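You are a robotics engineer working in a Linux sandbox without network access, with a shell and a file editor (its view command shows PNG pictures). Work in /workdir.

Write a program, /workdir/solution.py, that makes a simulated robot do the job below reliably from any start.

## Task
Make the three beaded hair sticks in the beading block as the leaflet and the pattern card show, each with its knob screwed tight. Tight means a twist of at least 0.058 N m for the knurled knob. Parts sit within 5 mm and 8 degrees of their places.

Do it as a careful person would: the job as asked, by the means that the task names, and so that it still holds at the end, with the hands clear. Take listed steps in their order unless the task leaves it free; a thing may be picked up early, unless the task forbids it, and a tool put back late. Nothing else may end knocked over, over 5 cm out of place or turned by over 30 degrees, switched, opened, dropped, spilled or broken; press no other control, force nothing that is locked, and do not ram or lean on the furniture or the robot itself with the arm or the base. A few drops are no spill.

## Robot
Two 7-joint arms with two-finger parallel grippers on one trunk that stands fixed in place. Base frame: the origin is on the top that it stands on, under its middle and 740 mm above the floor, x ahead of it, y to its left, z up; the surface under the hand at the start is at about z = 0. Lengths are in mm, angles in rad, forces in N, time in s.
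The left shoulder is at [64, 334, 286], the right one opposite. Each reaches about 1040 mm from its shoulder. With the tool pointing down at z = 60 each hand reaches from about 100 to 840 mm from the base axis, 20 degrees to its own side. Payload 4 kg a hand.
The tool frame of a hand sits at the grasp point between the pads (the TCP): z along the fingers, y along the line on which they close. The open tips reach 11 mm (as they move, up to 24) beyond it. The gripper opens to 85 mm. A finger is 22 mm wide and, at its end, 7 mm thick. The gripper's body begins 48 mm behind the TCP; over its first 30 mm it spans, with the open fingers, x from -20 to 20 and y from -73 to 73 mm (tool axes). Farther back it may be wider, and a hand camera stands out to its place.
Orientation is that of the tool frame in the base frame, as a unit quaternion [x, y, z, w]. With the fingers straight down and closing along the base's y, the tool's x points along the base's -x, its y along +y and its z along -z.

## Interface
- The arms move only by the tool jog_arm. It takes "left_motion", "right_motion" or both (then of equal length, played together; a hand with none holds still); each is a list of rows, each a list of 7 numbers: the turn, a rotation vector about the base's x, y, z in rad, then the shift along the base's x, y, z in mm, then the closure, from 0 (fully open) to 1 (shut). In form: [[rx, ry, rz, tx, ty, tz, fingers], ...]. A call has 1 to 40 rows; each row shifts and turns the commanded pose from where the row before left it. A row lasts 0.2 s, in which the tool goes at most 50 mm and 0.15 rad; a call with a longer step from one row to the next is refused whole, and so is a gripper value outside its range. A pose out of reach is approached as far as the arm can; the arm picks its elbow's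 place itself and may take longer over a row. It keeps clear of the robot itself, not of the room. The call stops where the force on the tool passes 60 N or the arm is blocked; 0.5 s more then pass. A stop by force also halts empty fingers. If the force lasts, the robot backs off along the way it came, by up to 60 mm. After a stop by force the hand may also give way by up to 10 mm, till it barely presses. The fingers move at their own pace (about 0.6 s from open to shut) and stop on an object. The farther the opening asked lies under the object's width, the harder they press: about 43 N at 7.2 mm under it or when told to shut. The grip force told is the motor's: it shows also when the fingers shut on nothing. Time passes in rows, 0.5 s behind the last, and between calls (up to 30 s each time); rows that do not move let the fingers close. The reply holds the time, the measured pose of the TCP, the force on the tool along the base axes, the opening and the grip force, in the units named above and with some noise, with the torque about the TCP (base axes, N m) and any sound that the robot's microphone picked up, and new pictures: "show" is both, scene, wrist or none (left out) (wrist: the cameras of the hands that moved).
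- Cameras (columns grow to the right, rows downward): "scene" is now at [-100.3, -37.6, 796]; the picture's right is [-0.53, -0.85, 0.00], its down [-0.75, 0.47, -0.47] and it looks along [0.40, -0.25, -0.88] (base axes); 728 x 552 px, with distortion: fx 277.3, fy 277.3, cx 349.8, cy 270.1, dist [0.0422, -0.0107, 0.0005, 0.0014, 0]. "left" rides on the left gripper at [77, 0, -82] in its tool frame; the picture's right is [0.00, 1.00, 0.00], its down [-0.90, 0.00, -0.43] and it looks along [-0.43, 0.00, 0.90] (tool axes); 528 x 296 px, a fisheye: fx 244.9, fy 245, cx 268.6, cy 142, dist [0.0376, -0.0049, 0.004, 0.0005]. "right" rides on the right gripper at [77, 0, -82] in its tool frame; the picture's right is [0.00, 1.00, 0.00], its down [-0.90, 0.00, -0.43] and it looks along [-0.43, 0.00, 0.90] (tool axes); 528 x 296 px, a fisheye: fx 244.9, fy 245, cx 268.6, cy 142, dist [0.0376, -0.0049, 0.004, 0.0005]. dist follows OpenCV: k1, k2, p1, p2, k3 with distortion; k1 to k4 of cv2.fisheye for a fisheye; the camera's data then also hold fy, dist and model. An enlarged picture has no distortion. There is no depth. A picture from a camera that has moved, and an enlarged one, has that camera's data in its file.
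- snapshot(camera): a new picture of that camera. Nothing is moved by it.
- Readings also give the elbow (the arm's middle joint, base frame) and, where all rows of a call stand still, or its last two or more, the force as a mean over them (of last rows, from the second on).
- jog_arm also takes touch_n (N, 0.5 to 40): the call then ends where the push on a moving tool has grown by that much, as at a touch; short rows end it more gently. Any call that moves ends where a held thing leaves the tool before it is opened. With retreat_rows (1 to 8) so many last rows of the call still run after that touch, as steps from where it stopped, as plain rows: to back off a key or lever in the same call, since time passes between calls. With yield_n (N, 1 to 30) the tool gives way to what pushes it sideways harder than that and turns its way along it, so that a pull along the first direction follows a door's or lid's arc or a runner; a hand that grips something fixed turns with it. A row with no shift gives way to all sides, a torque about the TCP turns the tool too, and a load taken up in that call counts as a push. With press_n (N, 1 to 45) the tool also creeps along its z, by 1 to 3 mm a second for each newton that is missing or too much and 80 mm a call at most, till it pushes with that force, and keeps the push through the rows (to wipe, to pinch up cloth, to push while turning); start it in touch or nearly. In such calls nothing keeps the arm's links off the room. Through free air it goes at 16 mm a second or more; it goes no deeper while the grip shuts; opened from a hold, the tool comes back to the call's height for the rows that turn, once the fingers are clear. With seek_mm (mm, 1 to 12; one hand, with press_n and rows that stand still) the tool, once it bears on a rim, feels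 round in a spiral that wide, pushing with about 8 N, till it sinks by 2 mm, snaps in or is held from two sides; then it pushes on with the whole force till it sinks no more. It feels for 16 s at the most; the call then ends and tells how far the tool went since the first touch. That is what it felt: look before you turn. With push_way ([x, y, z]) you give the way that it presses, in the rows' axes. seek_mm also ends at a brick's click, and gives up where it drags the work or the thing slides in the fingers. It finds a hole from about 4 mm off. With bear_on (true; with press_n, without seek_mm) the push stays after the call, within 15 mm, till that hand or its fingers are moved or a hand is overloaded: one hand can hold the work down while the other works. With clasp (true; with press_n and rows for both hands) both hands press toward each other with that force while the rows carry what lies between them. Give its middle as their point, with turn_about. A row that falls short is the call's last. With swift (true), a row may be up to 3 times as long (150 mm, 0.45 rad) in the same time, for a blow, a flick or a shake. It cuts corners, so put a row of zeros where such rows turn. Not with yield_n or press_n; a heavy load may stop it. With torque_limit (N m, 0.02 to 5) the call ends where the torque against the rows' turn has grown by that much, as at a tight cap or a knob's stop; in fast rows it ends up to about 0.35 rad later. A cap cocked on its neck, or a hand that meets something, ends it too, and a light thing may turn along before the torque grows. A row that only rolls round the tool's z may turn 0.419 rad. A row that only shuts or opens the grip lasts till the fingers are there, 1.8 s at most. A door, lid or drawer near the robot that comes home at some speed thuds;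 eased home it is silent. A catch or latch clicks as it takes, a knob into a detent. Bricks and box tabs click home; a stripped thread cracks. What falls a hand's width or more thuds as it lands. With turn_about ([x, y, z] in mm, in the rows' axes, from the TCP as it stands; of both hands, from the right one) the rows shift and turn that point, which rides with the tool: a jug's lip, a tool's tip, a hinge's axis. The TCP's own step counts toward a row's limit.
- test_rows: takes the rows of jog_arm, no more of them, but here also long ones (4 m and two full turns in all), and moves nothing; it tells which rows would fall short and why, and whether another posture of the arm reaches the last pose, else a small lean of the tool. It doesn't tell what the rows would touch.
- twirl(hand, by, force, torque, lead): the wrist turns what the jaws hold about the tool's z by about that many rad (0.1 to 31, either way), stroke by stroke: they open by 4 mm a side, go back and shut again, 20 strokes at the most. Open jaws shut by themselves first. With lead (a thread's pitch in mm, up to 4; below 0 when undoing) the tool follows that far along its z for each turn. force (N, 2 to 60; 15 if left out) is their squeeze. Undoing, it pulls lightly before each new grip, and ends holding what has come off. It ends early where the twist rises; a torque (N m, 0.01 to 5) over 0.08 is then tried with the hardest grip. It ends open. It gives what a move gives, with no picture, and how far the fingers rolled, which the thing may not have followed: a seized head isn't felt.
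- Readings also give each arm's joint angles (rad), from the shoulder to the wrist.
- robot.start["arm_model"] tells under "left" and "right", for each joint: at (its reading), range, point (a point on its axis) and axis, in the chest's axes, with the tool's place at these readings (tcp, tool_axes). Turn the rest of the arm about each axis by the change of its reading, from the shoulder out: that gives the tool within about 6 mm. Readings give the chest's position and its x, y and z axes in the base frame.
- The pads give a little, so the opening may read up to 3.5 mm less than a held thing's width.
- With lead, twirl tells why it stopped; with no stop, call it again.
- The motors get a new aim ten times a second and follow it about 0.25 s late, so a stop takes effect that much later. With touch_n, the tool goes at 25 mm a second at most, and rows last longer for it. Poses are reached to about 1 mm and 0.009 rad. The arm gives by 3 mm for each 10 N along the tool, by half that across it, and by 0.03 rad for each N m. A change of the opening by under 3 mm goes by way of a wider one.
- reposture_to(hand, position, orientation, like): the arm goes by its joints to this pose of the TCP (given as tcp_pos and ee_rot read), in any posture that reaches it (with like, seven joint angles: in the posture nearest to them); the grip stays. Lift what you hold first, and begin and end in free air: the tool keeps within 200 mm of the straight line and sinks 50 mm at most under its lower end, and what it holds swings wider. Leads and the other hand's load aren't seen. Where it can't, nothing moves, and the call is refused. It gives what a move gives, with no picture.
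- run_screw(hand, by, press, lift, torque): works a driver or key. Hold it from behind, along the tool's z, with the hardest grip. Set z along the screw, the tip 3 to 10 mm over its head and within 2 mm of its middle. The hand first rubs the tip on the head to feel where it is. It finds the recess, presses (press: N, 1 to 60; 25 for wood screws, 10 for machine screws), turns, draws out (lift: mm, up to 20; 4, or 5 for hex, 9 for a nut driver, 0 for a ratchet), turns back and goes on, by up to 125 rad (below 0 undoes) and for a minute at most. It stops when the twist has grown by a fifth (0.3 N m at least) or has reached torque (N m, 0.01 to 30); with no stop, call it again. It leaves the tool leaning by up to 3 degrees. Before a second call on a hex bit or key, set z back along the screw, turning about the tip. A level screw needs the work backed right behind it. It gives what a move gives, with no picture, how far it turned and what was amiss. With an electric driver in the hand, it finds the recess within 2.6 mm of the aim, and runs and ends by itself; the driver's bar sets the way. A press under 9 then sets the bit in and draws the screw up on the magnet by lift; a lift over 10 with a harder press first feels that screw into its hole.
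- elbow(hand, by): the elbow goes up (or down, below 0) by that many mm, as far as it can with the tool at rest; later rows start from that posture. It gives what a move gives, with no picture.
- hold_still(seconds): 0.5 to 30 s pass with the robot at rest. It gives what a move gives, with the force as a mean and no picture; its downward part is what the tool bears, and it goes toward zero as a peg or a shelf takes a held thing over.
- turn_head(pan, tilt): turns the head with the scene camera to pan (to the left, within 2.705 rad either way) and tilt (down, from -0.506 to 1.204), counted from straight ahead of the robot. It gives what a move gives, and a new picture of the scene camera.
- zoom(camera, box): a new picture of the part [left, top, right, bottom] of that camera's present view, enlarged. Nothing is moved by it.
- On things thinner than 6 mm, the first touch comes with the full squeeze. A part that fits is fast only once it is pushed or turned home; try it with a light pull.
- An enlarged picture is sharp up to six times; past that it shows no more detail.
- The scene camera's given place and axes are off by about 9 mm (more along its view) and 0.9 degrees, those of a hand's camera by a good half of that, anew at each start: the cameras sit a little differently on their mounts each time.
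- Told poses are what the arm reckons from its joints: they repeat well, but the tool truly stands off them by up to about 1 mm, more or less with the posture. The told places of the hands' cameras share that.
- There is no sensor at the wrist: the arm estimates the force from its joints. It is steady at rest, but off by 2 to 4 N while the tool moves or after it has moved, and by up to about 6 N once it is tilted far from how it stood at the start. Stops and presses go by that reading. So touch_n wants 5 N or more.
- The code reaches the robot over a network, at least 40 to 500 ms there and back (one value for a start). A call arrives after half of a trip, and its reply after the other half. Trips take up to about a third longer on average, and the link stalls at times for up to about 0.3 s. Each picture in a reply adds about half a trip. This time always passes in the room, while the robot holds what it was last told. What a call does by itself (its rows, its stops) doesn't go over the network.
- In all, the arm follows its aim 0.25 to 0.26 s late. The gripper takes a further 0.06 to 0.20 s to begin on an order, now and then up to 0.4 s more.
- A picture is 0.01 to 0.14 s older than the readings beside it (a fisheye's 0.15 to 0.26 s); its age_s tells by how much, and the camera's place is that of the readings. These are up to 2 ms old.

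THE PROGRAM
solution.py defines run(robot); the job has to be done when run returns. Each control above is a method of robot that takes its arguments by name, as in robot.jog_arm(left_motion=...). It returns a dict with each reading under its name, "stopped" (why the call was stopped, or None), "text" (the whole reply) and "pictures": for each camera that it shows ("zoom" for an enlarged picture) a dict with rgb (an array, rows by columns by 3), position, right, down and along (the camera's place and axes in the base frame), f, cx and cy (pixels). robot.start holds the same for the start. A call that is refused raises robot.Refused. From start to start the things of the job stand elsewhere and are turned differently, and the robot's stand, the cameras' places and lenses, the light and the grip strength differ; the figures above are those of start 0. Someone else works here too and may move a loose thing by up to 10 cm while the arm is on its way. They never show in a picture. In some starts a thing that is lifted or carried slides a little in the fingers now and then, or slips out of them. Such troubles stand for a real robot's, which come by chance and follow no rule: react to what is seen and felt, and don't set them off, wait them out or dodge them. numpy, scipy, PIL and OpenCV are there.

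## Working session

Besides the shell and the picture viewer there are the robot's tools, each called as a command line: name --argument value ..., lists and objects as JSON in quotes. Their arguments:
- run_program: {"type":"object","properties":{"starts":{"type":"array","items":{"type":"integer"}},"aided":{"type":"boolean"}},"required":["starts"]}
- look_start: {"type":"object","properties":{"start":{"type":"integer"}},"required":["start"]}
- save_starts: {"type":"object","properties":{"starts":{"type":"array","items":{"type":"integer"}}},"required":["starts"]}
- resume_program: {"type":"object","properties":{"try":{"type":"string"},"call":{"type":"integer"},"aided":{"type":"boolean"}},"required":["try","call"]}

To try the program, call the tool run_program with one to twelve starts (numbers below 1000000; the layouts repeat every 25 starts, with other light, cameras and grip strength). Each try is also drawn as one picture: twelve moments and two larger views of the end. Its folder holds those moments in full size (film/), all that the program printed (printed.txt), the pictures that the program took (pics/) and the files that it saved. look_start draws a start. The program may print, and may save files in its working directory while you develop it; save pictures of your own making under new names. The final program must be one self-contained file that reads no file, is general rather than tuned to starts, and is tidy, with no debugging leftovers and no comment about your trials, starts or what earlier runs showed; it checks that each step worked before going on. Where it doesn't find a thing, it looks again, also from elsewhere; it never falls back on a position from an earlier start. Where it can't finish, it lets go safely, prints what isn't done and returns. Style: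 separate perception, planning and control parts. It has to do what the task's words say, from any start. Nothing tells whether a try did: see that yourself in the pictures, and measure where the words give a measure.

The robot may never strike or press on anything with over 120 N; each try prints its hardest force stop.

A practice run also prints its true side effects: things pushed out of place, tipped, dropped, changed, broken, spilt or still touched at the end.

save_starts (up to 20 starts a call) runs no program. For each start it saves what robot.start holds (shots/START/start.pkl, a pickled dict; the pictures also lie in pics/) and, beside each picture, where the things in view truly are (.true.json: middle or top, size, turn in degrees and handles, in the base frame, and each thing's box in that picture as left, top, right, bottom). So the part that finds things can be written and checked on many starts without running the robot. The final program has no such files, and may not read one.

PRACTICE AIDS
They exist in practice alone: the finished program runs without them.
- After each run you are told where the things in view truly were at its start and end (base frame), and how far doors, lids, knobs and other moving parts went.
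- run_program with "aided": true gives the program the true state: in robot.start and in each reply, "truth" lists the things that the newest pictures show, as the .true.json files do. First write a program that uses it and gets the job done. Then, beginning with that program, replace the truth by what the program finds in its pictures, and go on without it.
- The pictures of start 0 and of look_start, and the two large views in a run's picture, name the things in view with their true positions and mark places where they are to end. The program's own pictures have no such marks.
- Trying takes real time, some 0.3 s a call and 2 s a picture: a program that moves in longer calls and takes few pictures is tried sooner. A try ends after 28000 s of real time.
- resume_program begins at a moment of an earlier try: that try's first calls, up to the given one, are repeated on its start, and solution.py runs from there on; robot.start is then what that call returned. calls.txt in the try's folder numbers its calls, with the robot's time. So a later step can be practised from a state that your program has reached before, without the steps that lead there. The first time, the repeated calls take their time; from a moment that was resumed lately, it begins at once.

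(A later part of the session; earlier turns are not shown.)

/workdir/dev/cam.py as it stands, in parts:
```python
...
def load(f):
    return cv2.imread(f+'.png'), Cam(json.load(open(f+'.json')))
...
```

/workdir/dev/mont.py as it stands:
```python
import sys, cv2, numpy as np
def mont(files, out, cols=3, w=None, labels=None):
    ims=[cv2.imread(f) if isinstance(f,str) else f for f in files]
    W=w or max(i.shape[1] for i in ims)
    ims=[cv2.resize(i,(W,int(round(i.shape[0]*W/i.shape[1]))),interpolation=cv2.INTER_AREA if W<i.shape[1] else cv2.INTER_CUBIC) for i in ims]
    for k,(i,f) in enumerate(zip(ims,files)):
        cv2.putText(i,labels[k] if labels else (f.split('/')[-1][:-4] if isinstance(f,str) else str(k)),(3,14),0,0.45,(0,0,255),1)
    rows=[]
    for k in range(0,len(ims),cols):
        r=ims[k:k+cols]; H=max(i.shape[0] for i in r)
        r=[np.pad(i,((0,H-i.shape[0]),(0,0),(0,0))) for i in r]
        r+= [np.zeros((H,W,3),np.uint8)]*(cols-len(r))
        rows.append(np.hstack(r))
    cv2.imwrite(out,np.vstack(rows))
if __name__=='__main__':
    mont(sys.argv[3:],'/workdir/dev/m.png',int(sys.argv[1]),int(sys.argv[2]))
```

View /workdir/dev/leaf.png

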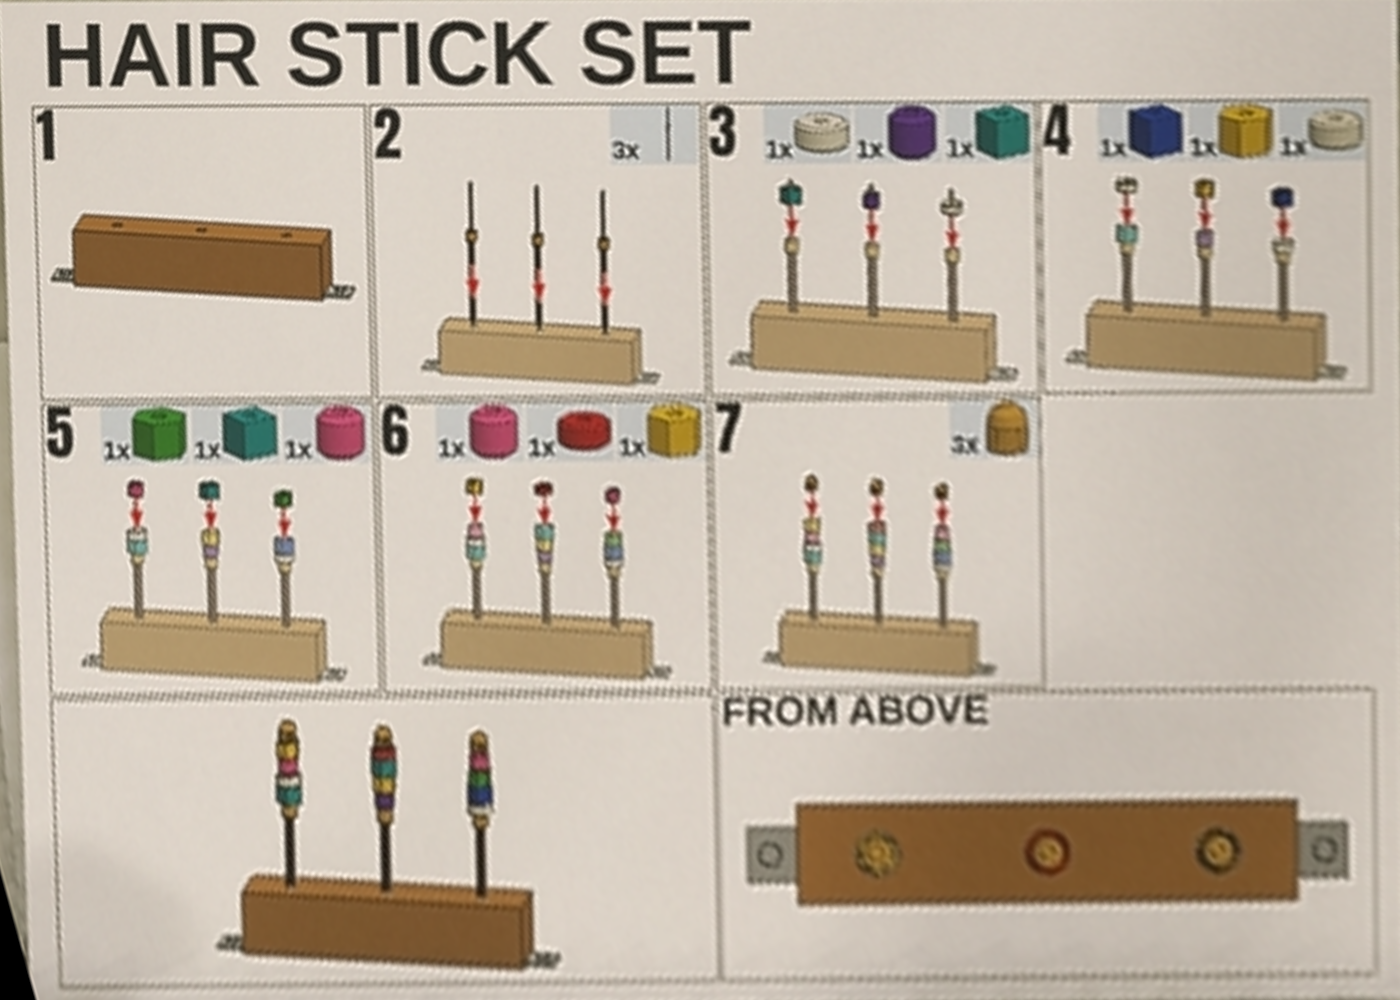

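```bash
cd /workdir; ls runs/003_start0/pics/*.png runs/004_start0/pics/*.png| tr '\n' ' '; python3 dev/mont.py 4 400 runs/003_start0/pics/*.png
```

```text
runs/003_start0/pics/000_left.png runs/003_start0/pics/000_right.png runs/003_start0/pics/000_scene.png runs/003_start0/pics/001_zoom.png runs/003_start0/pics/002_zoom.png runs/003_start0/pics/003_zoom.png runs/003_start0/pics/004_zoom.png runs/003_start0/pics/005_zoom.png runs/003_start0/pics/006_zoom.png runs/003_start0/pics/007_zoom.png runs/003_start0/pics/008_zoom.png runs/003_start0/pics/009_zoom.png runs/003_start0/pics/010_zoom.png runs/004_start0/pics/000_left.png runs/004_start0/pics/000_right.png runs/004_start0/pics/000_scene.png runs/004_start0/pics/001_right.png runs/004_start0/pics/001_scene.png runs/004_start0/pics/003_right.png runs/004_start0/pics/004_zoom.png runs/004_start0/pics/005_right.png runs/004_start0/pics/008_right.png runs/004_start0/pics/009_zoom.png runs/004_start0/pics/011_right.png runs/004_start0/pics/013_zoom.png runs/004_start0/pics/014_right.png runs/004_start0/pics/014_scene.png runs/004_start0/pics/015_scene.png runs/004_start0/pics/016_scene.png runs/004_start0/pics/017_scene.png runs/004_start0/pics/018_scene.png 
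```

View /workdir/dev/m.png

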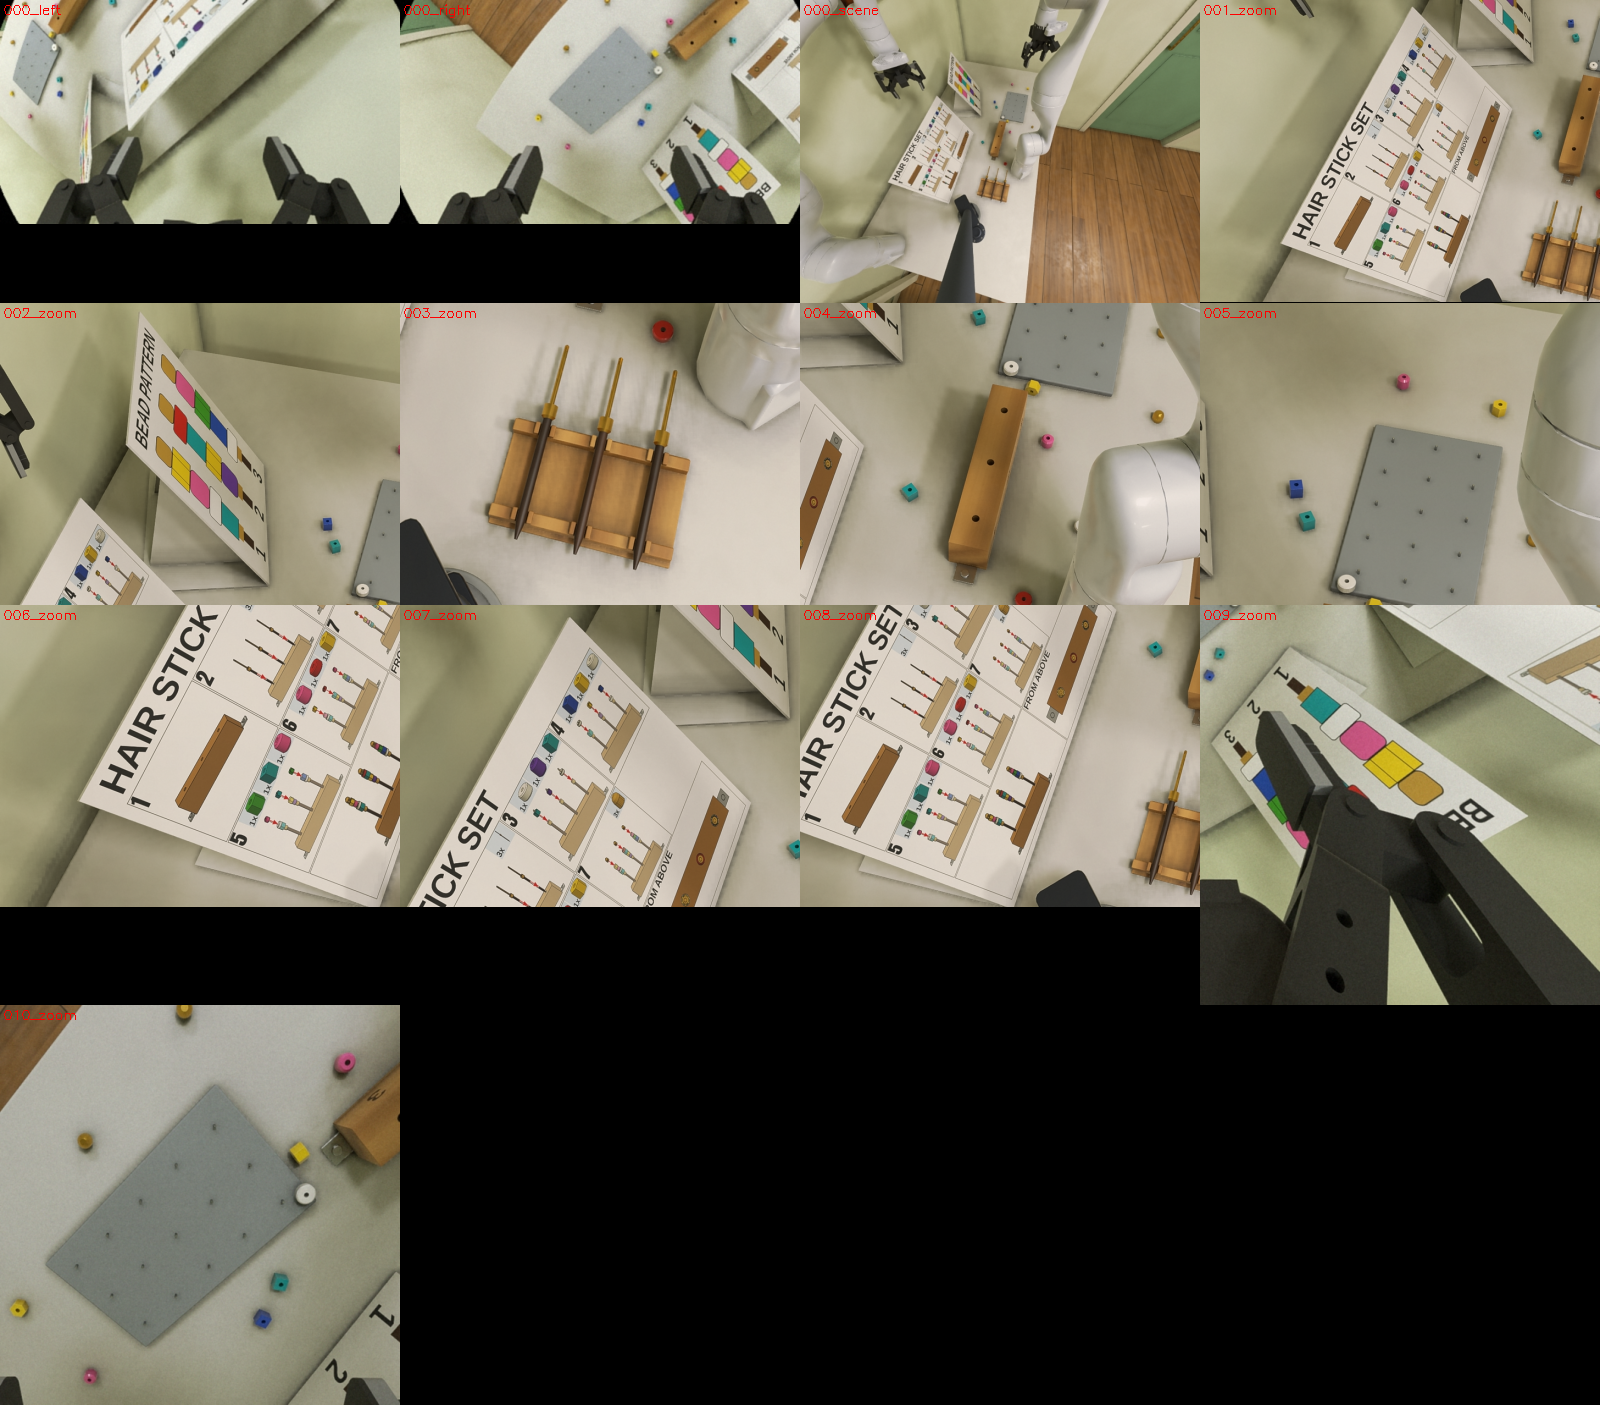

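```bash
cd /workdir; python3 -c "
import pickle,numpy as np
np.set_printoptions(precision=3,suppress=True,linewidth=200)
for n in (0,1,7):
    s=pickle.load(open(f'shots/{n}/start.pkl','rb'))
    print(n,list(s.keys()))
    for side in ('left','right'):
        m=s['arm_model'][side]
        if n==0: print(side,m)
        print(s[side+'_tcp_pos'],s[side+'_joint angles'],s[side+'_elbow'])
    print({k:v for k,v in s['pictures']['right'].items() if k!='rgb'})
    print(s['chest position'],s['head pan, tilt'])
print(s['text'])
"; cat runs/011_start0/printed.txt | cut -c1-260; cat dev/e8.py
```

```text
0 ['stopped', 'text', 't', 'left_tcp_pos', 'left_ee_rot', 'left_ft_force', 'left_moment', 'left_opening', 'left_grasp_force', 'left_joint angles', 'left_elbow', 'right_tcp_pos', 'right_ee_rot', 'right_ft_force', 'right_moment', 'right_opening', 'right_grasp_force', 'right_joint angles', 'right_elbow', 'chest position', 'chest axes', 'head pan, tilt', 'pictures', 'arm_model']
left {'at': [0.71454, 0.5599, -0.03194, 0.90652, 0.01798, 1.67255, 2.40175], 'range': [[-3.05433, 3.05433], [-2.19911, 2.19911], [-3.05433, 3.05433], [0.03491, 2.53073], [-3.05433, 3.05433], [-2.04204, 2.04204], [-3.05433, 3.05433]], 'point': [[60.0, 330.0, -128.3], [63.5, 334.1, 0.0], [152.1, 265.6, 178.3], [232.2, 187.7, 356.6], [381.0, 43.3, 378.5], [458.7, -27.9, 389.6], [459.0, -28.2, 222.1]], 'axis': [[0.0, 0.0, -1.0], [0.6553, 0.7553, 0.0], [0.4012, -0.3481, 0.8473], [0.6754, 0.7373, -0.0169], [0.7345, -0.6705, 0.1044], [0.6741, 0.7386, 0.0009], [0.0027, -0.0012, -1.0]], 'slides': [False, False, False, False, False, False, False], 'tcp': [459.4, -28.4, 80.1], 'tool_axes': [[-1.0, 0.0, -0.0027], [0.0, 1.0, -0.0012], [0.0027, -0.0012, -1.0]]}
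[459.3, -28.5, 365.8] [0.714, 0.56, -0.031, 0.906, 0.017, 1.672, 2.402] [232.0, 188.0, 642.0]
right {'at': [-0.35779, 0.20577, 0.37315, 1.49121, -0.07453, 1.45857, -2.40855], 'range': [[-3.05433, 3.05433], [-2.19911, 2.19911], [-3.05433, 3.05433], [0.03491, 2.53073], [-3.05433, 3.05433], [-2.04204, 2.04204], [-3.05433, 3.05433]], 'point': [[60.0, -330.0, -128.3], [58.1, -335.0, 0.0], [96.2, -356.1, 206.0], [140.6, -366.4, 411.4], [298.9, -500.0, 387.6], [377.3, -570.3, 375.8], [377.4, -570.2, 208.3]], 'axis': [[0.0, 0.0, 1.0], [0.3502, 0.9367, 0.0], [-0.1914, 0.0716, -0.9789], [0.6603, 0.7473, -0.0745], [-0.7391, 0.6642, 0.1119], [0.6684, 0.7438, -0.0005], [0.0003, 0.0004, 1.0]], 'slides': [False, False, False, False, False, False, False], 'tcp': [377.3, -570.3, 66.3], 'tool_axes': [[-1.0, -0.001, 0.0003], [-0.001, 1.0, -0.0004], [-0.0003, -0.0004, -1.0]]}
[377.3, -570.1, 352.2] [-0.358, 0.206, 0.374, 1.491, -0.075, 1.459, -2.409] [141.0, -366.0, 697.0]
{'position': array([ 300.8, -571.1,  434.3]), 'right': array([-0.   ,  1.   , -0.001]), 'down': array([0.903, 0.001, 0.43 ]), 'along': array([ 0.43 , -0.001, -0.903]), 'f': 244.9, 'cx': 268.6, 'cy': 142.0, 'fy': 245.0, 'dist': array([ 0.038, -0.005,  0.004,  0.001]), 'model': 'fisheye', 'age_s': 0.247}
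[-0.1, -0.1, 285.9] [-0.56, 1.079]
1 ['stopped', 'text', 't', 'left_tcp_pos', 'left_ee_rot', 'left_ft_force', 'left_moment', 'left_opening', 'left_grasp_force', 'left_joint angles', 'left_elbow', 'right_tcp_pos', 'right_ee_rot', 'right_ft_force', 'right_moment', 'right_opening', 'right_grasp_force', 'right_joint angles', 'right_elbow', 'chest position', 'chest axes', 'head pan, tilt', 'pictures', 'arm_model']
[542.2, -39.1, 289.5] [0.616, 0.773, -0.098, 0.764, 0.068, 1.606, 2.459] [301.8, 165.0, 587.0]
[499.9, -517.3, 316.2] [0.087, 0.475, 0.813, 1.332, -0.34, 1.475, -2.442] [257.1, -320.0, 657.9]
{'position': array([ 423.4, -517.1,  398.2]), 'right': array([0.003, 1.   , 0.   ]), 'down': array([ 0.902, -0.003,  0.431]), 'along': array([ 0.431, -0.001, -0.902]), 'f': 244.9, 'cx': 268.6, 'cy': 142.0, 'fy': 245.0, 'dist': array([ 0.038, -0.005,  0.004,  0.001]), 'model': 'fisheye', 'age_s': 0.196}
[-0.2, -0.1, 285.8] [-0.813, 1.025]
7 ['stopped', 'text', 't', 'left_tcp_pos', 'left_ee_rot', 'left_ft_force', 'left_moment', 'left_opening', 'left_grasp_force', 'left_joint angles', 'left_elbow', 'right_tcp_pos', 'right_ee_rot', 'right_ft_force', 'right_moment', 'right_opening', 'right_grasp_force', 'right_joint angles', 'right_elbow', 'chest position', 'chest axes', 'head pan, tilt', 'pictures', 'arm_model']
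[369.9, -68.5, 363.5] [0.949, 0.468, 0.077, 1.068, -0.033, 1.606, 2.258] [175.2, 179.0, 661.0]
[368.7, -507.3, 333.5] [0.003, 0.115, 0.604, 1.669, -0.066, 1.379, -2.532] [111.9, -335.9, 703.1]
{'position': array([ 291.5, -507.8,  415.6]), 'right': array([ 0.001,  1.   , -0.001]), 'down': array([0.902, 0.   , 0.431]), 'along': array([ 0.431, -0.002, -0.902]), 'f': 244.9, 'cx': 268.6, 'cy': 142.0, 'fy': 245.0, 'dist': array([ 0.038, -0.005,  0.004,  0.001]), 'model': 'fisheye', 'age_s': 0.22}
[0.1, 0.1, 285.8] [-0.545, 0.979]
t: 0.0
left_tcp_pos: [369.9, -68.5, 363.5]
left_ee_rot: [0.0, 1.0, 0.0, 0.001]
left_ft_force: [0.0, 0.0, 0.0]
left_moment: [0.0, 0.0, 0.0]
left_opening: 85.2
left_grasp_force: 0.1
left_joint angles: [0.949, 0.468, 0.077, 1.068, -0.033, 1.606, 2.258]
left_elbow: [175.2, 179.0, 661.0]
right_tcp_pos: [368.7, -507.3, 333.5]
right_ee_rot: [0.0, 1.0, 0.0, 0.0]
right_ft_force: [0.0, 0.0, 0.0]
right_moment: [0.0, 0.0, 0.0]
right_opening: 85.2
right_grasp_force: 0.0
right_joint angles: [0.003, 0.115, 0.604, 1.669, -0.066, 1.379, -2.532]
right_elbow: [111.9, -335.9, 703.1]
chest position: [0.1, 0.1, 285.8]
chest axes: [[1.0, 0.0004, 0.0], [-0.0004, 1.0, 0.0], [0.0, 0.0, 1.0]]
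head pan, tilt: [-0.545, 0.979]
right go [ 318.2 -671.8  330. ] err [ 0.8 -0.   0. ] [ 0.001 -0.001  0.   ] q [-0.749  0.284  0.244  1.452 -0.072  1.415 -0.576] F [-0.7  0.6  0.2] None t 3.2 open 85.1 []
left go [ 282.8 -141.4  400. ] err [-0.5  0.3 -0.4] [ 0.004 -0.003  0.   ] q [ 1.169  0.531  0.091  0.848 -0.044  1.768  1.082] F [-1.1  0.5  0.6] None t 5.4 open 85.1 []
left go [ 212.1 -212.1  400. ] err [0.6 0.1 0.7] [-0.004  0.005  0.004] q [ 0.848  0.363 -0.093  1.407 -0.775  1.196  1.478] F [-1.9  3.8  1.1] None t 7.5 open 85.1 []
left go [ 230. -230.  400.] err [-18.9  13.8   0.8] [0.878 0.249 0.018] q [ 0.257  0.524 -1.049  1.475 -0.311  0.888  1.246] F [-3.   3.7  0.2] stopped in row 3 (left hand): the arm was blocked (upper arm on something outside); the commanded pose is now the me
POSE [np.float64(211.1), np.float64(-216.2), np.float64(400.8)] [np.float64(-0.40103609487288094), np.float64(0.8170735399280393), np.float64(-0.2230200727098565), np.float64(-0.3490314142409861)] 85.1
POSE [np.float64(210.2), np.float64(-216.2), np.float64(400.9)] [np.float64(-0.40113380043739055), np.float64(0.8162722722117471), np.float64(-0.22407474139146), np.float64(-0.3501167834241563)] 29.9
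POSE [np.float64(209.4), np.float64(-215.7), np.float64(400.7)] [np.float64(-0.3980985415850729), np.float64(0.8182025301924363), np.float64(-0.22405546059059384), np.float64(-0.34908640958088055)] 7.7
left go [ 230. -230.  400.] err [-22.7  12.4   3.2] [ 0.211 -1.102 -0.532] q [ 0.257  0.524 -1.054  1.478 -0.321  0.883  1.248] F [-2.2  3.8 -1. ] stopped in row 2 (left hand): the arm was blocked (upper arm on something outside); the commanded pose is now the
POSE [np.float64(207.3), np.float64(-217.6), np.float64(403.2)] [np.float64(-0.4008062570007927), np.float64(0.8146062330564741), np.float64(-0.22489129133460936), np.float64(-0.35382896503311867)] 7.7
import time
def run(robot):
    R = Hand(robot, 'right'); L = Hand(robot, 'left')
    R.go(W(700, -250, 330), tool_frame(d(270)))
    L.go(W(300, 100, 400), tool_frame(d(235)))
    L.go(W(300, 0, 400), tool_frame(d(235), d(45)))
    r = robot.turn_head(pan=-0.45, tilt=0.8)
    cam = r['pictures']['scene']
    P = np.array([230., -230, 400])
    s = unit(P + [0, 0, 0] + np.array([50, 70, 0]) - cam['position'])
    z = unit(np.cross(s, UP)); z *= -np.sign(z[1])
    def shot():
        time.sleep(.5)
        c = L.p - 100 * L.R[:, 2] - cam['position']
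        u = cam['cx'] + cam['f'] * (c @ cam['right']) / (c @ cam['along']); v = cam['cy'] + cam['f'] * (c @ cam['down']) / (c @ cam['along'])
        robot.zoom(camera='scene', box=[int(u - 95), int(v - 70), int(u + 95), int(v + 70)])
        print('POSE', list(L.p), list(Rot.from_matrix(L.R).as_quat()), L.opening)
    x = -s
    F = np.column_stack([x, np.cross(z, x), z])
    L.go(P, F); shot()
    L.grip(30); shot()
    L.grip(7); shot()
    x = np.cross(z, s); x *= np.sign(x[2])
    L.go(P, np.column_stack([x, np.cross(z, x), z])); shot()
```

```bash
cd /workdir; python3 dev/mont.py 4 480 $(for i in 1 2 3 4 5 6 9 12 13 14 16 17; do echo shots/$i/pics/000_scene.png; done)
```

```text
(no output)
```

View /workdir/dev/m.png

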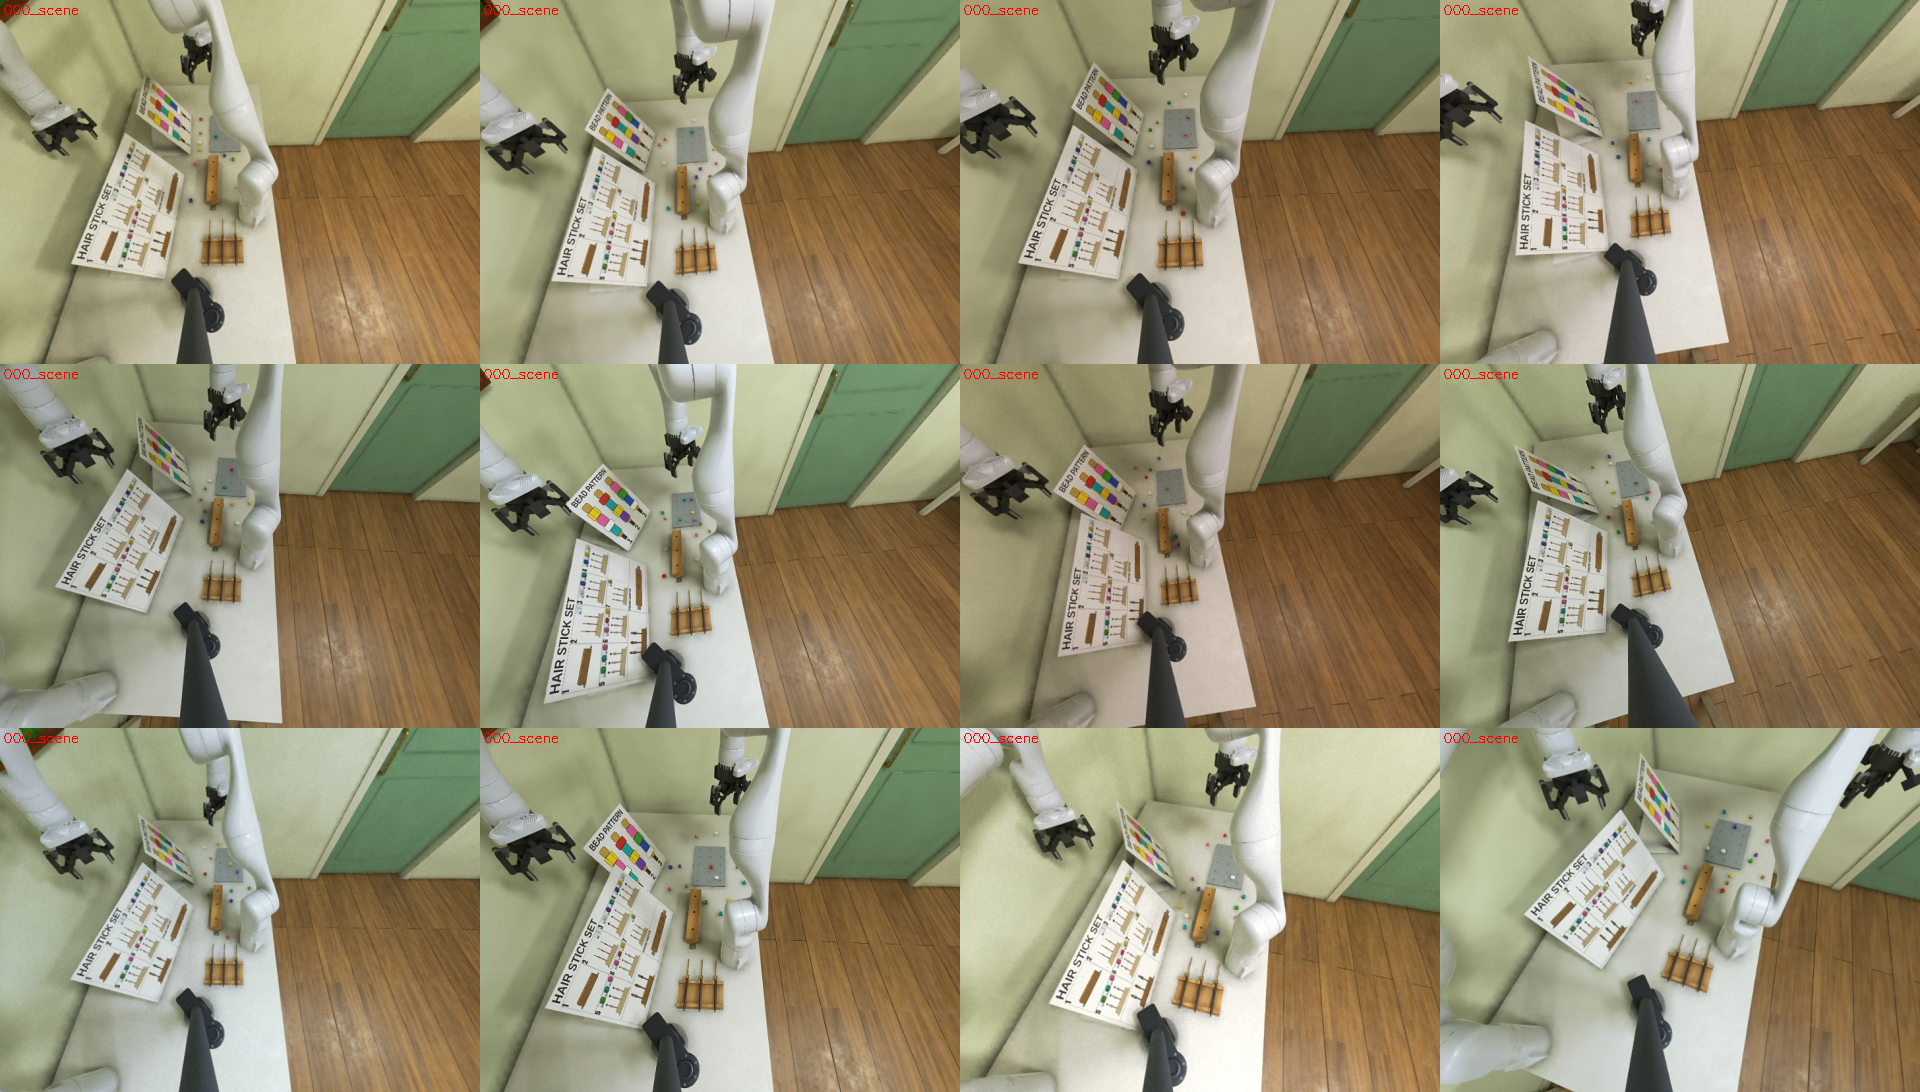

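```bash
cd /workdir; head -c 1500 runs/006_start0/calls.txt; echo; grep -h " go " runs/006_start0/printed.txt runs/005_start0/printed.txt runs/004_start0/printed.txt | cut -c1-150 | head -70; cat dev/t_leaf.py
```

```text
1 3.2 s jog_arm
2 5.8 s jog_arm
3 8.2 s jog_arm
4 9.9 s jog_arm
5 10.9 s jog_arm
6 11.0 s zoom
7 11.2 s test_rows
8 11.2 s test_rows
9 11.3 s test_rows
10 11.4 s test_rows
11 11.5 s test_rows
12 11.6 s test_rows
13 11.7 s test_rows
14 14.4 s jog_arm
15 15.6 s jog_arm
16 17.4 s jog_arm
17 18.4 s jog_arm
18 20.0 s jog_arm
19 25.8 s jog_arm
20 25.9 s test_rows
21 25.9 s test_rows
22 26.0 s test_rows
23 26.1 s test_rows
24 26.2 s test_rows
25 26.3 s test_rows
26 26.4 s test_rows
27 26.5 s test_rows
28 26.6 s test_rows
29 26.7 s test_rows
30 26.8 s test_rows
31 26.9 s test_rows
32 26.9 s test_rows
33 27.0 s test_rows
34 27.1 s test_rows
35 27.2 s test_rows
36 27.3 s test_rows
37 27.4 s test_rows
38 27.5 s test_rows
39 27.6 s test_rows
40 28.6 s jog_arm
41 29.4 s jog_arm
42 30.4 s jog_arm
43 32.2 s jog_arm
44 33.6 s jog_arm
45 34.8 s jog_arm
46 36.0 s jog_arm
47 37.7 s jog_arm
48 38.7 s jog_arm
49 40.0 s jog_arm
50 40.9 s jog_arm
51 42.0 s jog_arm
52 43.0 s jog_arm
53 43.1 s zoom
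54 43.2 s zoom

right go [ 388.9 -601.   250. ] err [-0.4 -0.4 -0.7] [ 0.003 -0.     0.003] q [-0.588  0.332  0.145  1.649 -0.054  1.166 -0.822] F [-0.8  0.5  0.4] No
left go [ 247.5 -106.1  380. ] err [-0.3 -0.2  0.1] [-0.002 -0.001  0.001] q [ 1.251  0.387  0.147  1.14  -0.056  1.614  0.803] F [-0.4  0.1  1.8] Non
left go [ 115.3 -160.5  330. ] err [-0.5 -0.1 -0.9] [0.002 0.004 0.004] q [ 1.621  0.445  0.279  1.222 -0.122  1.492 -0.576] F [-1.2  0.3  0.2] None t
left go [ 115.3 -160.5   90. ] err [ 0.5 -0.4 -0.2] [ 0.001 -0.003 -0.   ] q [ 1.618  0.684  0.255  1.649 -0.211  0.836 -0.492] F [-0.3  0.6  1.1] Non
left go [ 115.4 -160.4   36. ] err [-0.3  0.8 -0.7] [ 0.001 -0.003 -0.   ] q [ 1.599  0.775  0.222  1.689 -0.234  0.703 -0.475] F [-0.3  0.6  0.6] Non
left go [ 115.4 -160.4  150. ] err [-0.1  0.3  0.3] [ 0.002  0.004 -0.002] q [ 1.632  0.593  0.283  1.587 -0.192  0.99  -0.504] F [-1.   0.1 -1.3] Non
left go [ 183.8 -240.4  220. ] err [ 0.1 -1.2  0.7] [ 0.004  0.001 -0.002] q [ 1.717  0.553  0.4    1.485 -0.01   0.853 -0.609] F [-1.4  1.3  0.6] Non
left go [ 275.8 -332.3  200. ] err [-1.1 -0.3 -0.2] [-0.002 -0.002 -0.005] q [ 1.248  1.119 -0.494  1.834  2.529  1.655 -2.649] F [-1.8  2.   2.8] Non
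left go [ 317.5 -374.1  175. ] err [-0.2  0.6 -0.8] [-0.    -0.    -0.001] q [ 1.21   1.192 -0.452  1.66   2.595  1.522 -2.618] F [-2.5  2.2  3.9] Non
left go [ 317.5 -374.1  170. ] err [1.2 0.3 0.3] [-0.    -0.     0.002] q [ 1.208  1.201 -0.449  1.655  2.601  1.522 -2.621] F [-2.1  1.7  4. ] None t
left go [ 317.5 -374.1  150. ] err [-0.2 -0.   0.4] [-0.    -0.     0.005] q [ 1.216  1.246 -0.44   1.634  2.615  1.543 -2.641] F [-1.   1.1  3.5] Non
left go [ 317.5 -374.1  135. ] err [-0.4  0.2 -0.8] [-0.    -0.    -0.001] q [ 1.22   1.279 -0.431  1.618  2.625  1.552 -2.651] F [-1.5  2.7  4.4] Non
left go [ 317.5 -374.1  125. ] err [-0.3 -0.   0. ] [-0.001 -0.001  0.002] q [ 1.223  1.299 -0.428  1.607  2.63   1.555 -2.66 ] F [-1.5  1.7  5. ] Non
left go [ 317.5 -374.1  115. ] err [ 0.4 -0.1 -0.5] [0.001 0.001 0.002] q [ 1.225  1.321 -0.421  1.593  2.639  1.562 -2.667] F [-2.3  1.9  4. ] None t
left go [ 317.5 -374.1  105. ] err [ 0.7 -1.   9.1] [-0.008 -0.006  0.005] q [ 1.229  1.33  -0.419  1.583  2.642  1.571 -2.67 ] F [-2.2  2.3  4.8] sto
left go [ 282.8 -339.4  125. ] err [ 0.9  0.6 -0.3] [-0.    -0.     0.002] q [ 1.255  1.292 -0.454  1.738  2.597  1.693 -2.704] F [-0.5  2.2  2.2] Non
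right go [ 381.8 -466.7  300. ] err [-0.4  0.6 -0.2] [-0.003  0.003  0.   ] q [-0.229  0.113  0.194  1.765 -0.019  1.267 -1.929] F [0.2 0.5 1.1] None 
right go [ 279.3 -321.7  130. ] err [-0.7 -0.6 -0.9] [ 0.002  0.001 -0.004] q [ 3.000e-02  1.190e-01  2.000e-03  2.456e+00 -2.000e-03  5.690e-01
right go [ 244.  -357.1  130. ] err [0.8 0.1 0.4] [-0.001  0.002  0.005] q [-0.405  0.058 -0.265  2.525  0.03   0.562 -2.236] F [-0.7  1.5 -0.2] None 
right go [ 297.  -353.6  130. ] err [ 0.2  0.2 -0.2] [ 0.002 -0.001  0.004] q [-0.454  0.178 -0.393  2.391  0.117  0.588 -1.248] F [-0.8 -1.6 -0.2] No
right go [ 297.  -353.6  130. ] err [-0.2  0.7  0.1] [-0.002  0.    -0.002] q [-0.658  0.208 -0.637  2.386  0.22   0.6   -0.328] F [0.9 0.8 1.5] None 
right go [ 268.7 -353.6  140. ] err [-0.5 -0.4  0.2] [-0.001  0.008  0.002] q [-0.904  0.134 -0.85   2.431  0.175  0.635  0.616] F [ 0.   0.3 -1. ] No
right go [ 268.7 -353.6  140. ] err [ 0.6 -0.   0.2] [-0.098  0.119 -0.   ] q [-1.653  0.157 -1.368  2.529 -0.021  0.475  1.011] F [-0.8 -0.7 -1.8] No
right go [ 297.  -381.8  140. ] err [-25.   26.1   2. ] [0.015 0.255 1.418] q [-1.712  0.298 -1.557  2.529  0.337  0.487  0.529] F [ 0.  -1.5 -1.8] No
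right go [ 388.9 -601.   250. ] err [-0.9 -0.9 -0.8] [-0.003 -0.003 -0.005] q [-1.243  0.445 -0.801  1.63   0.337  1.208 -0.419] F [-0.9  0.2  1.9] No
left go [ 247.5 -106.1  380. ] err [-0.3 -0.   0.3] [-0.002 -0.001 -0.002] q [ 1.253  0.387  0.15   1.138 -0.056  1.616  0.805] F [-1.4  0.4  0. ] Non
left go [  77.8 -162.6  330. ] err [ 0.4 -0.6 -0.3] [ 0.003  0.001 -0.   ] q [ 1.689  0.445  0.265  1.218 -0.113  1.494 -0.654] F [-0.6  0.8 -0.1] Non
left go [  84.9 -155.6  120. ] err [-0.3  0.6 -0.2] [-0.002  0.001  0.006] q [ 1.682  0.62   0.257  1.655 -0.192  0.89  -0.572] F [-0.6  1.   0.5] Non
left go [ 111.7 -157.    60. ] err [ 0.5 -0.6 -0.2] [ 0.003  0.003 -0.   ] q [ 1.599  0.728  0.218  1.682 -0.216  0.757 -0.489] F [-1.3 -0.4  1. ] Non
left go [ 212.1 -254.6  130. ] err [ 0.2  0.6 -0.6] [ 0.003  0.003 -0.   ] q [ 1.419  0.853  0.227  1.134 -0.187  1.178 -0.408] F [-1.6  0.   0. ] Non
left go [ 261.6 -304.1  130. ] err [-0.2 -1.6  0.5] [ 0.003 -0.001 -0.002] q [ 1.518  0.815  0.328  1.297 -0.086  0.757 -0.483] F [-2.8 -0.4  1.2] Non
left go [ 261.6 -304.1  140. ] err [ 0.7  0.4 -0.1] [-0.001 -0.003 -0.002] q [ 1.147  0.773 -0.106  1.326 -0.068  0.716  0.407] F [-2.3  1.2 -0.1] Non
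left go [ 247.5 -289.9  130. ] err [-1.1  0.1  0.2] [-0.001  0.004 -0.003] q [ 1.819  0.836  0.361  1.934 -0.969 -0.585  0.187] F [-2.1  0.2  2.1] Non
left go [ 254.6 -311.1  150. ] err [0.7 0.2 0.6] [-0.    -0.    -0.001] q [ 1.756  1.141  0.187  1.883 -0.899 -1.36  -0.01 ] F [-1.3  2.1  2.6] None t
left go [ 183.8 -240.4  150. ] err [ 39.2 -38.9  -0.3] [-0.001 -0.001  0.002] q [ 1.724  1.136  0.019  1.965 -0.934 -1.538  0.024] F [-1.2  1.7  3.7] 
right go [ 318.2 -530.3  200. ] err [0.2 0.6 1. ] [0.009 0.    0.001] q [-1.157  0.682 -0.749  1.59   0.255  1.545 -0.443] F [-0.8  0.7  2.5] None t 5
right go [ 380 -420  260] err [-0.3 -0.2 -0.4] [-0.002 -0.005  0.   ] q [-0.145  0.108  0.148  1.908 -0.017  1.122 -2.056] F [0.2 0.3 1.4] None t 2.0
right go [ 380 -420  260] err [-0.1 -0.5 -0.1] [ 0.006  0.002 -0.001] q [-0.15   0.113  0.15   1.899 -0.023  1.133 -2.051] F [ 0.4 -0.8  0.4] None t 2
right go [ 350 -330  150] err [ 0.3  0.6 -0.5] [-0.003  0.007 -0.001] q [ 0.044  0.209  0.051  2.222 -0.01   0.717 -2.344] F [-0.5  0.2  0. ] None t 4
right go [ 300 -560  200] err [0.9 0.3 0.4] [-0.001 -0.003  0.   ] q [-0.496  0.192  0.319  2.032 -0.077  0.925 -1.497] F [-1.2  1.5  0.3] None t 7.2
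right go [ 300 -450   80] err [-1.4 -1.1  0.3] [-0.003 -0.003  0.004] q [-1.035  0.417 -0.199  2.443 -0.733  0.407 -0.805] F [ 1.8 -1.   1.3] None t 9
right go [ 300 -450  200] err [0.1 0.  0.4] [-0.003  0.001 -0.006] q [-0.442  0.052  0.026  2.192  0.     0.895 -1.895] F [0.2 1.8 1.9] None t 11.8
right go [ 430 -520   70] err [ 0.7 -0.3 -1.4] [ 0.008 -0.003  0.005] q [-0.415  0.592  0.094  1.934 -0.103  0.621 -1.773] F [0.6 0.6 1.5] None t 13.5
right go [ 400 -600  300] err [0.4 0.9 0.5] [-0.001  0.002 -0.003] q [-0.559  0.311  0.155  1.506 -0.047  1.33  -1.642] F [ 0.  -0.4 -0.1] None t 16.4
import sys; sys.path.insert(0,'dev')
from cam import *
import pickle
from scipy.optimize import least_squares
np.set_printoptions(precision=0,suppress=True,linewidth=200)
sift=cv2.SIFT_create(contrastThreshold=0.02)
def feats(im,s):
    g=cv2.resize(cv2.cvtColor(im,6),None,fx=s,fy=s,interpolation=cv2.INTER_CUBIC if s>1 else cv2.INTER_AREA)
    k,dsc=sift.detectAndCompute(g,None); return (np.array([p.pt for p in k])+.5)/s-.5,dsc
im0,c0=load('runs/003_start0/pics/001_zoom')
B0=np.array([108.,90.5,0]);B1=np.array([414.2,-221.2,0]);T1=np.array([520.4,-116.9,268.6])
ex=(B1-B0)/np.linalg.norm(B1-B0); ey=(T1-B1)/np.linalg.norm(T1-B1); n=np.cross(ex,ey)
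p0,d0=feats(im0,.6); r=c0.ray(p0); P=c0.p+r*(((B0-c0.p)@n)/(r@n))[:,None]; L=np.c_[(P-B0)@ex,(P-B0)@ey]
ok=(L[:,0]>0)&(L[:,0]<437)&(L[:,1]>0)&(L[:,1]<307); L=L[ok]; d0=d0[ok]
for s in range(20):
    pic=pickle.load(open(f'shots/{s}/start.pkl','rb'))['pictures']['scene']; c=Cam(pic)
    p,dd=feats(pic['rgb'][...,::-1].copy(),2)
    m=[a for a,b in cv2.BFMatcher().knnMatch(d0,dd,2) if a.distance<.8*b.distance]
    a=L[[x.queryIdx for x in m]]; b=p[[x.trainIdx for x in m]]
    H,inl=cv2.findHomography(a,b,cv2.RANSAC,3); a=a[inl.ravel()>0]; b=b[inl.ravel()>0]
    def pts(x,a):
        e=np.array([np.cos(x[2]),np.sin(x[2]),0]); f=np.array([-e[1]*np.cos(x[3]),e[0]*np.cos(x[3]),np.sin(x[3])])
        return np.array([x[0],x[1],0])+a[:,:1]*e+a[:,1:]*f
    sol=least_squares(lambda x:(c.proj(pts(x,a))-b).ravel(),[108,90,-.79,1.06],loss='soft_l1')
    C=uv(pts(sol.x,np.array([[0,0],[437,0],[0,307],[437,307.]])))
    print(s,len(a),'yaw %.0f lean %.0f'%(np.degrees(sol.x[2])+45,np.degrees(sol.x[3])),C[0,:2],C[1,:2],C[2],C[3])
```

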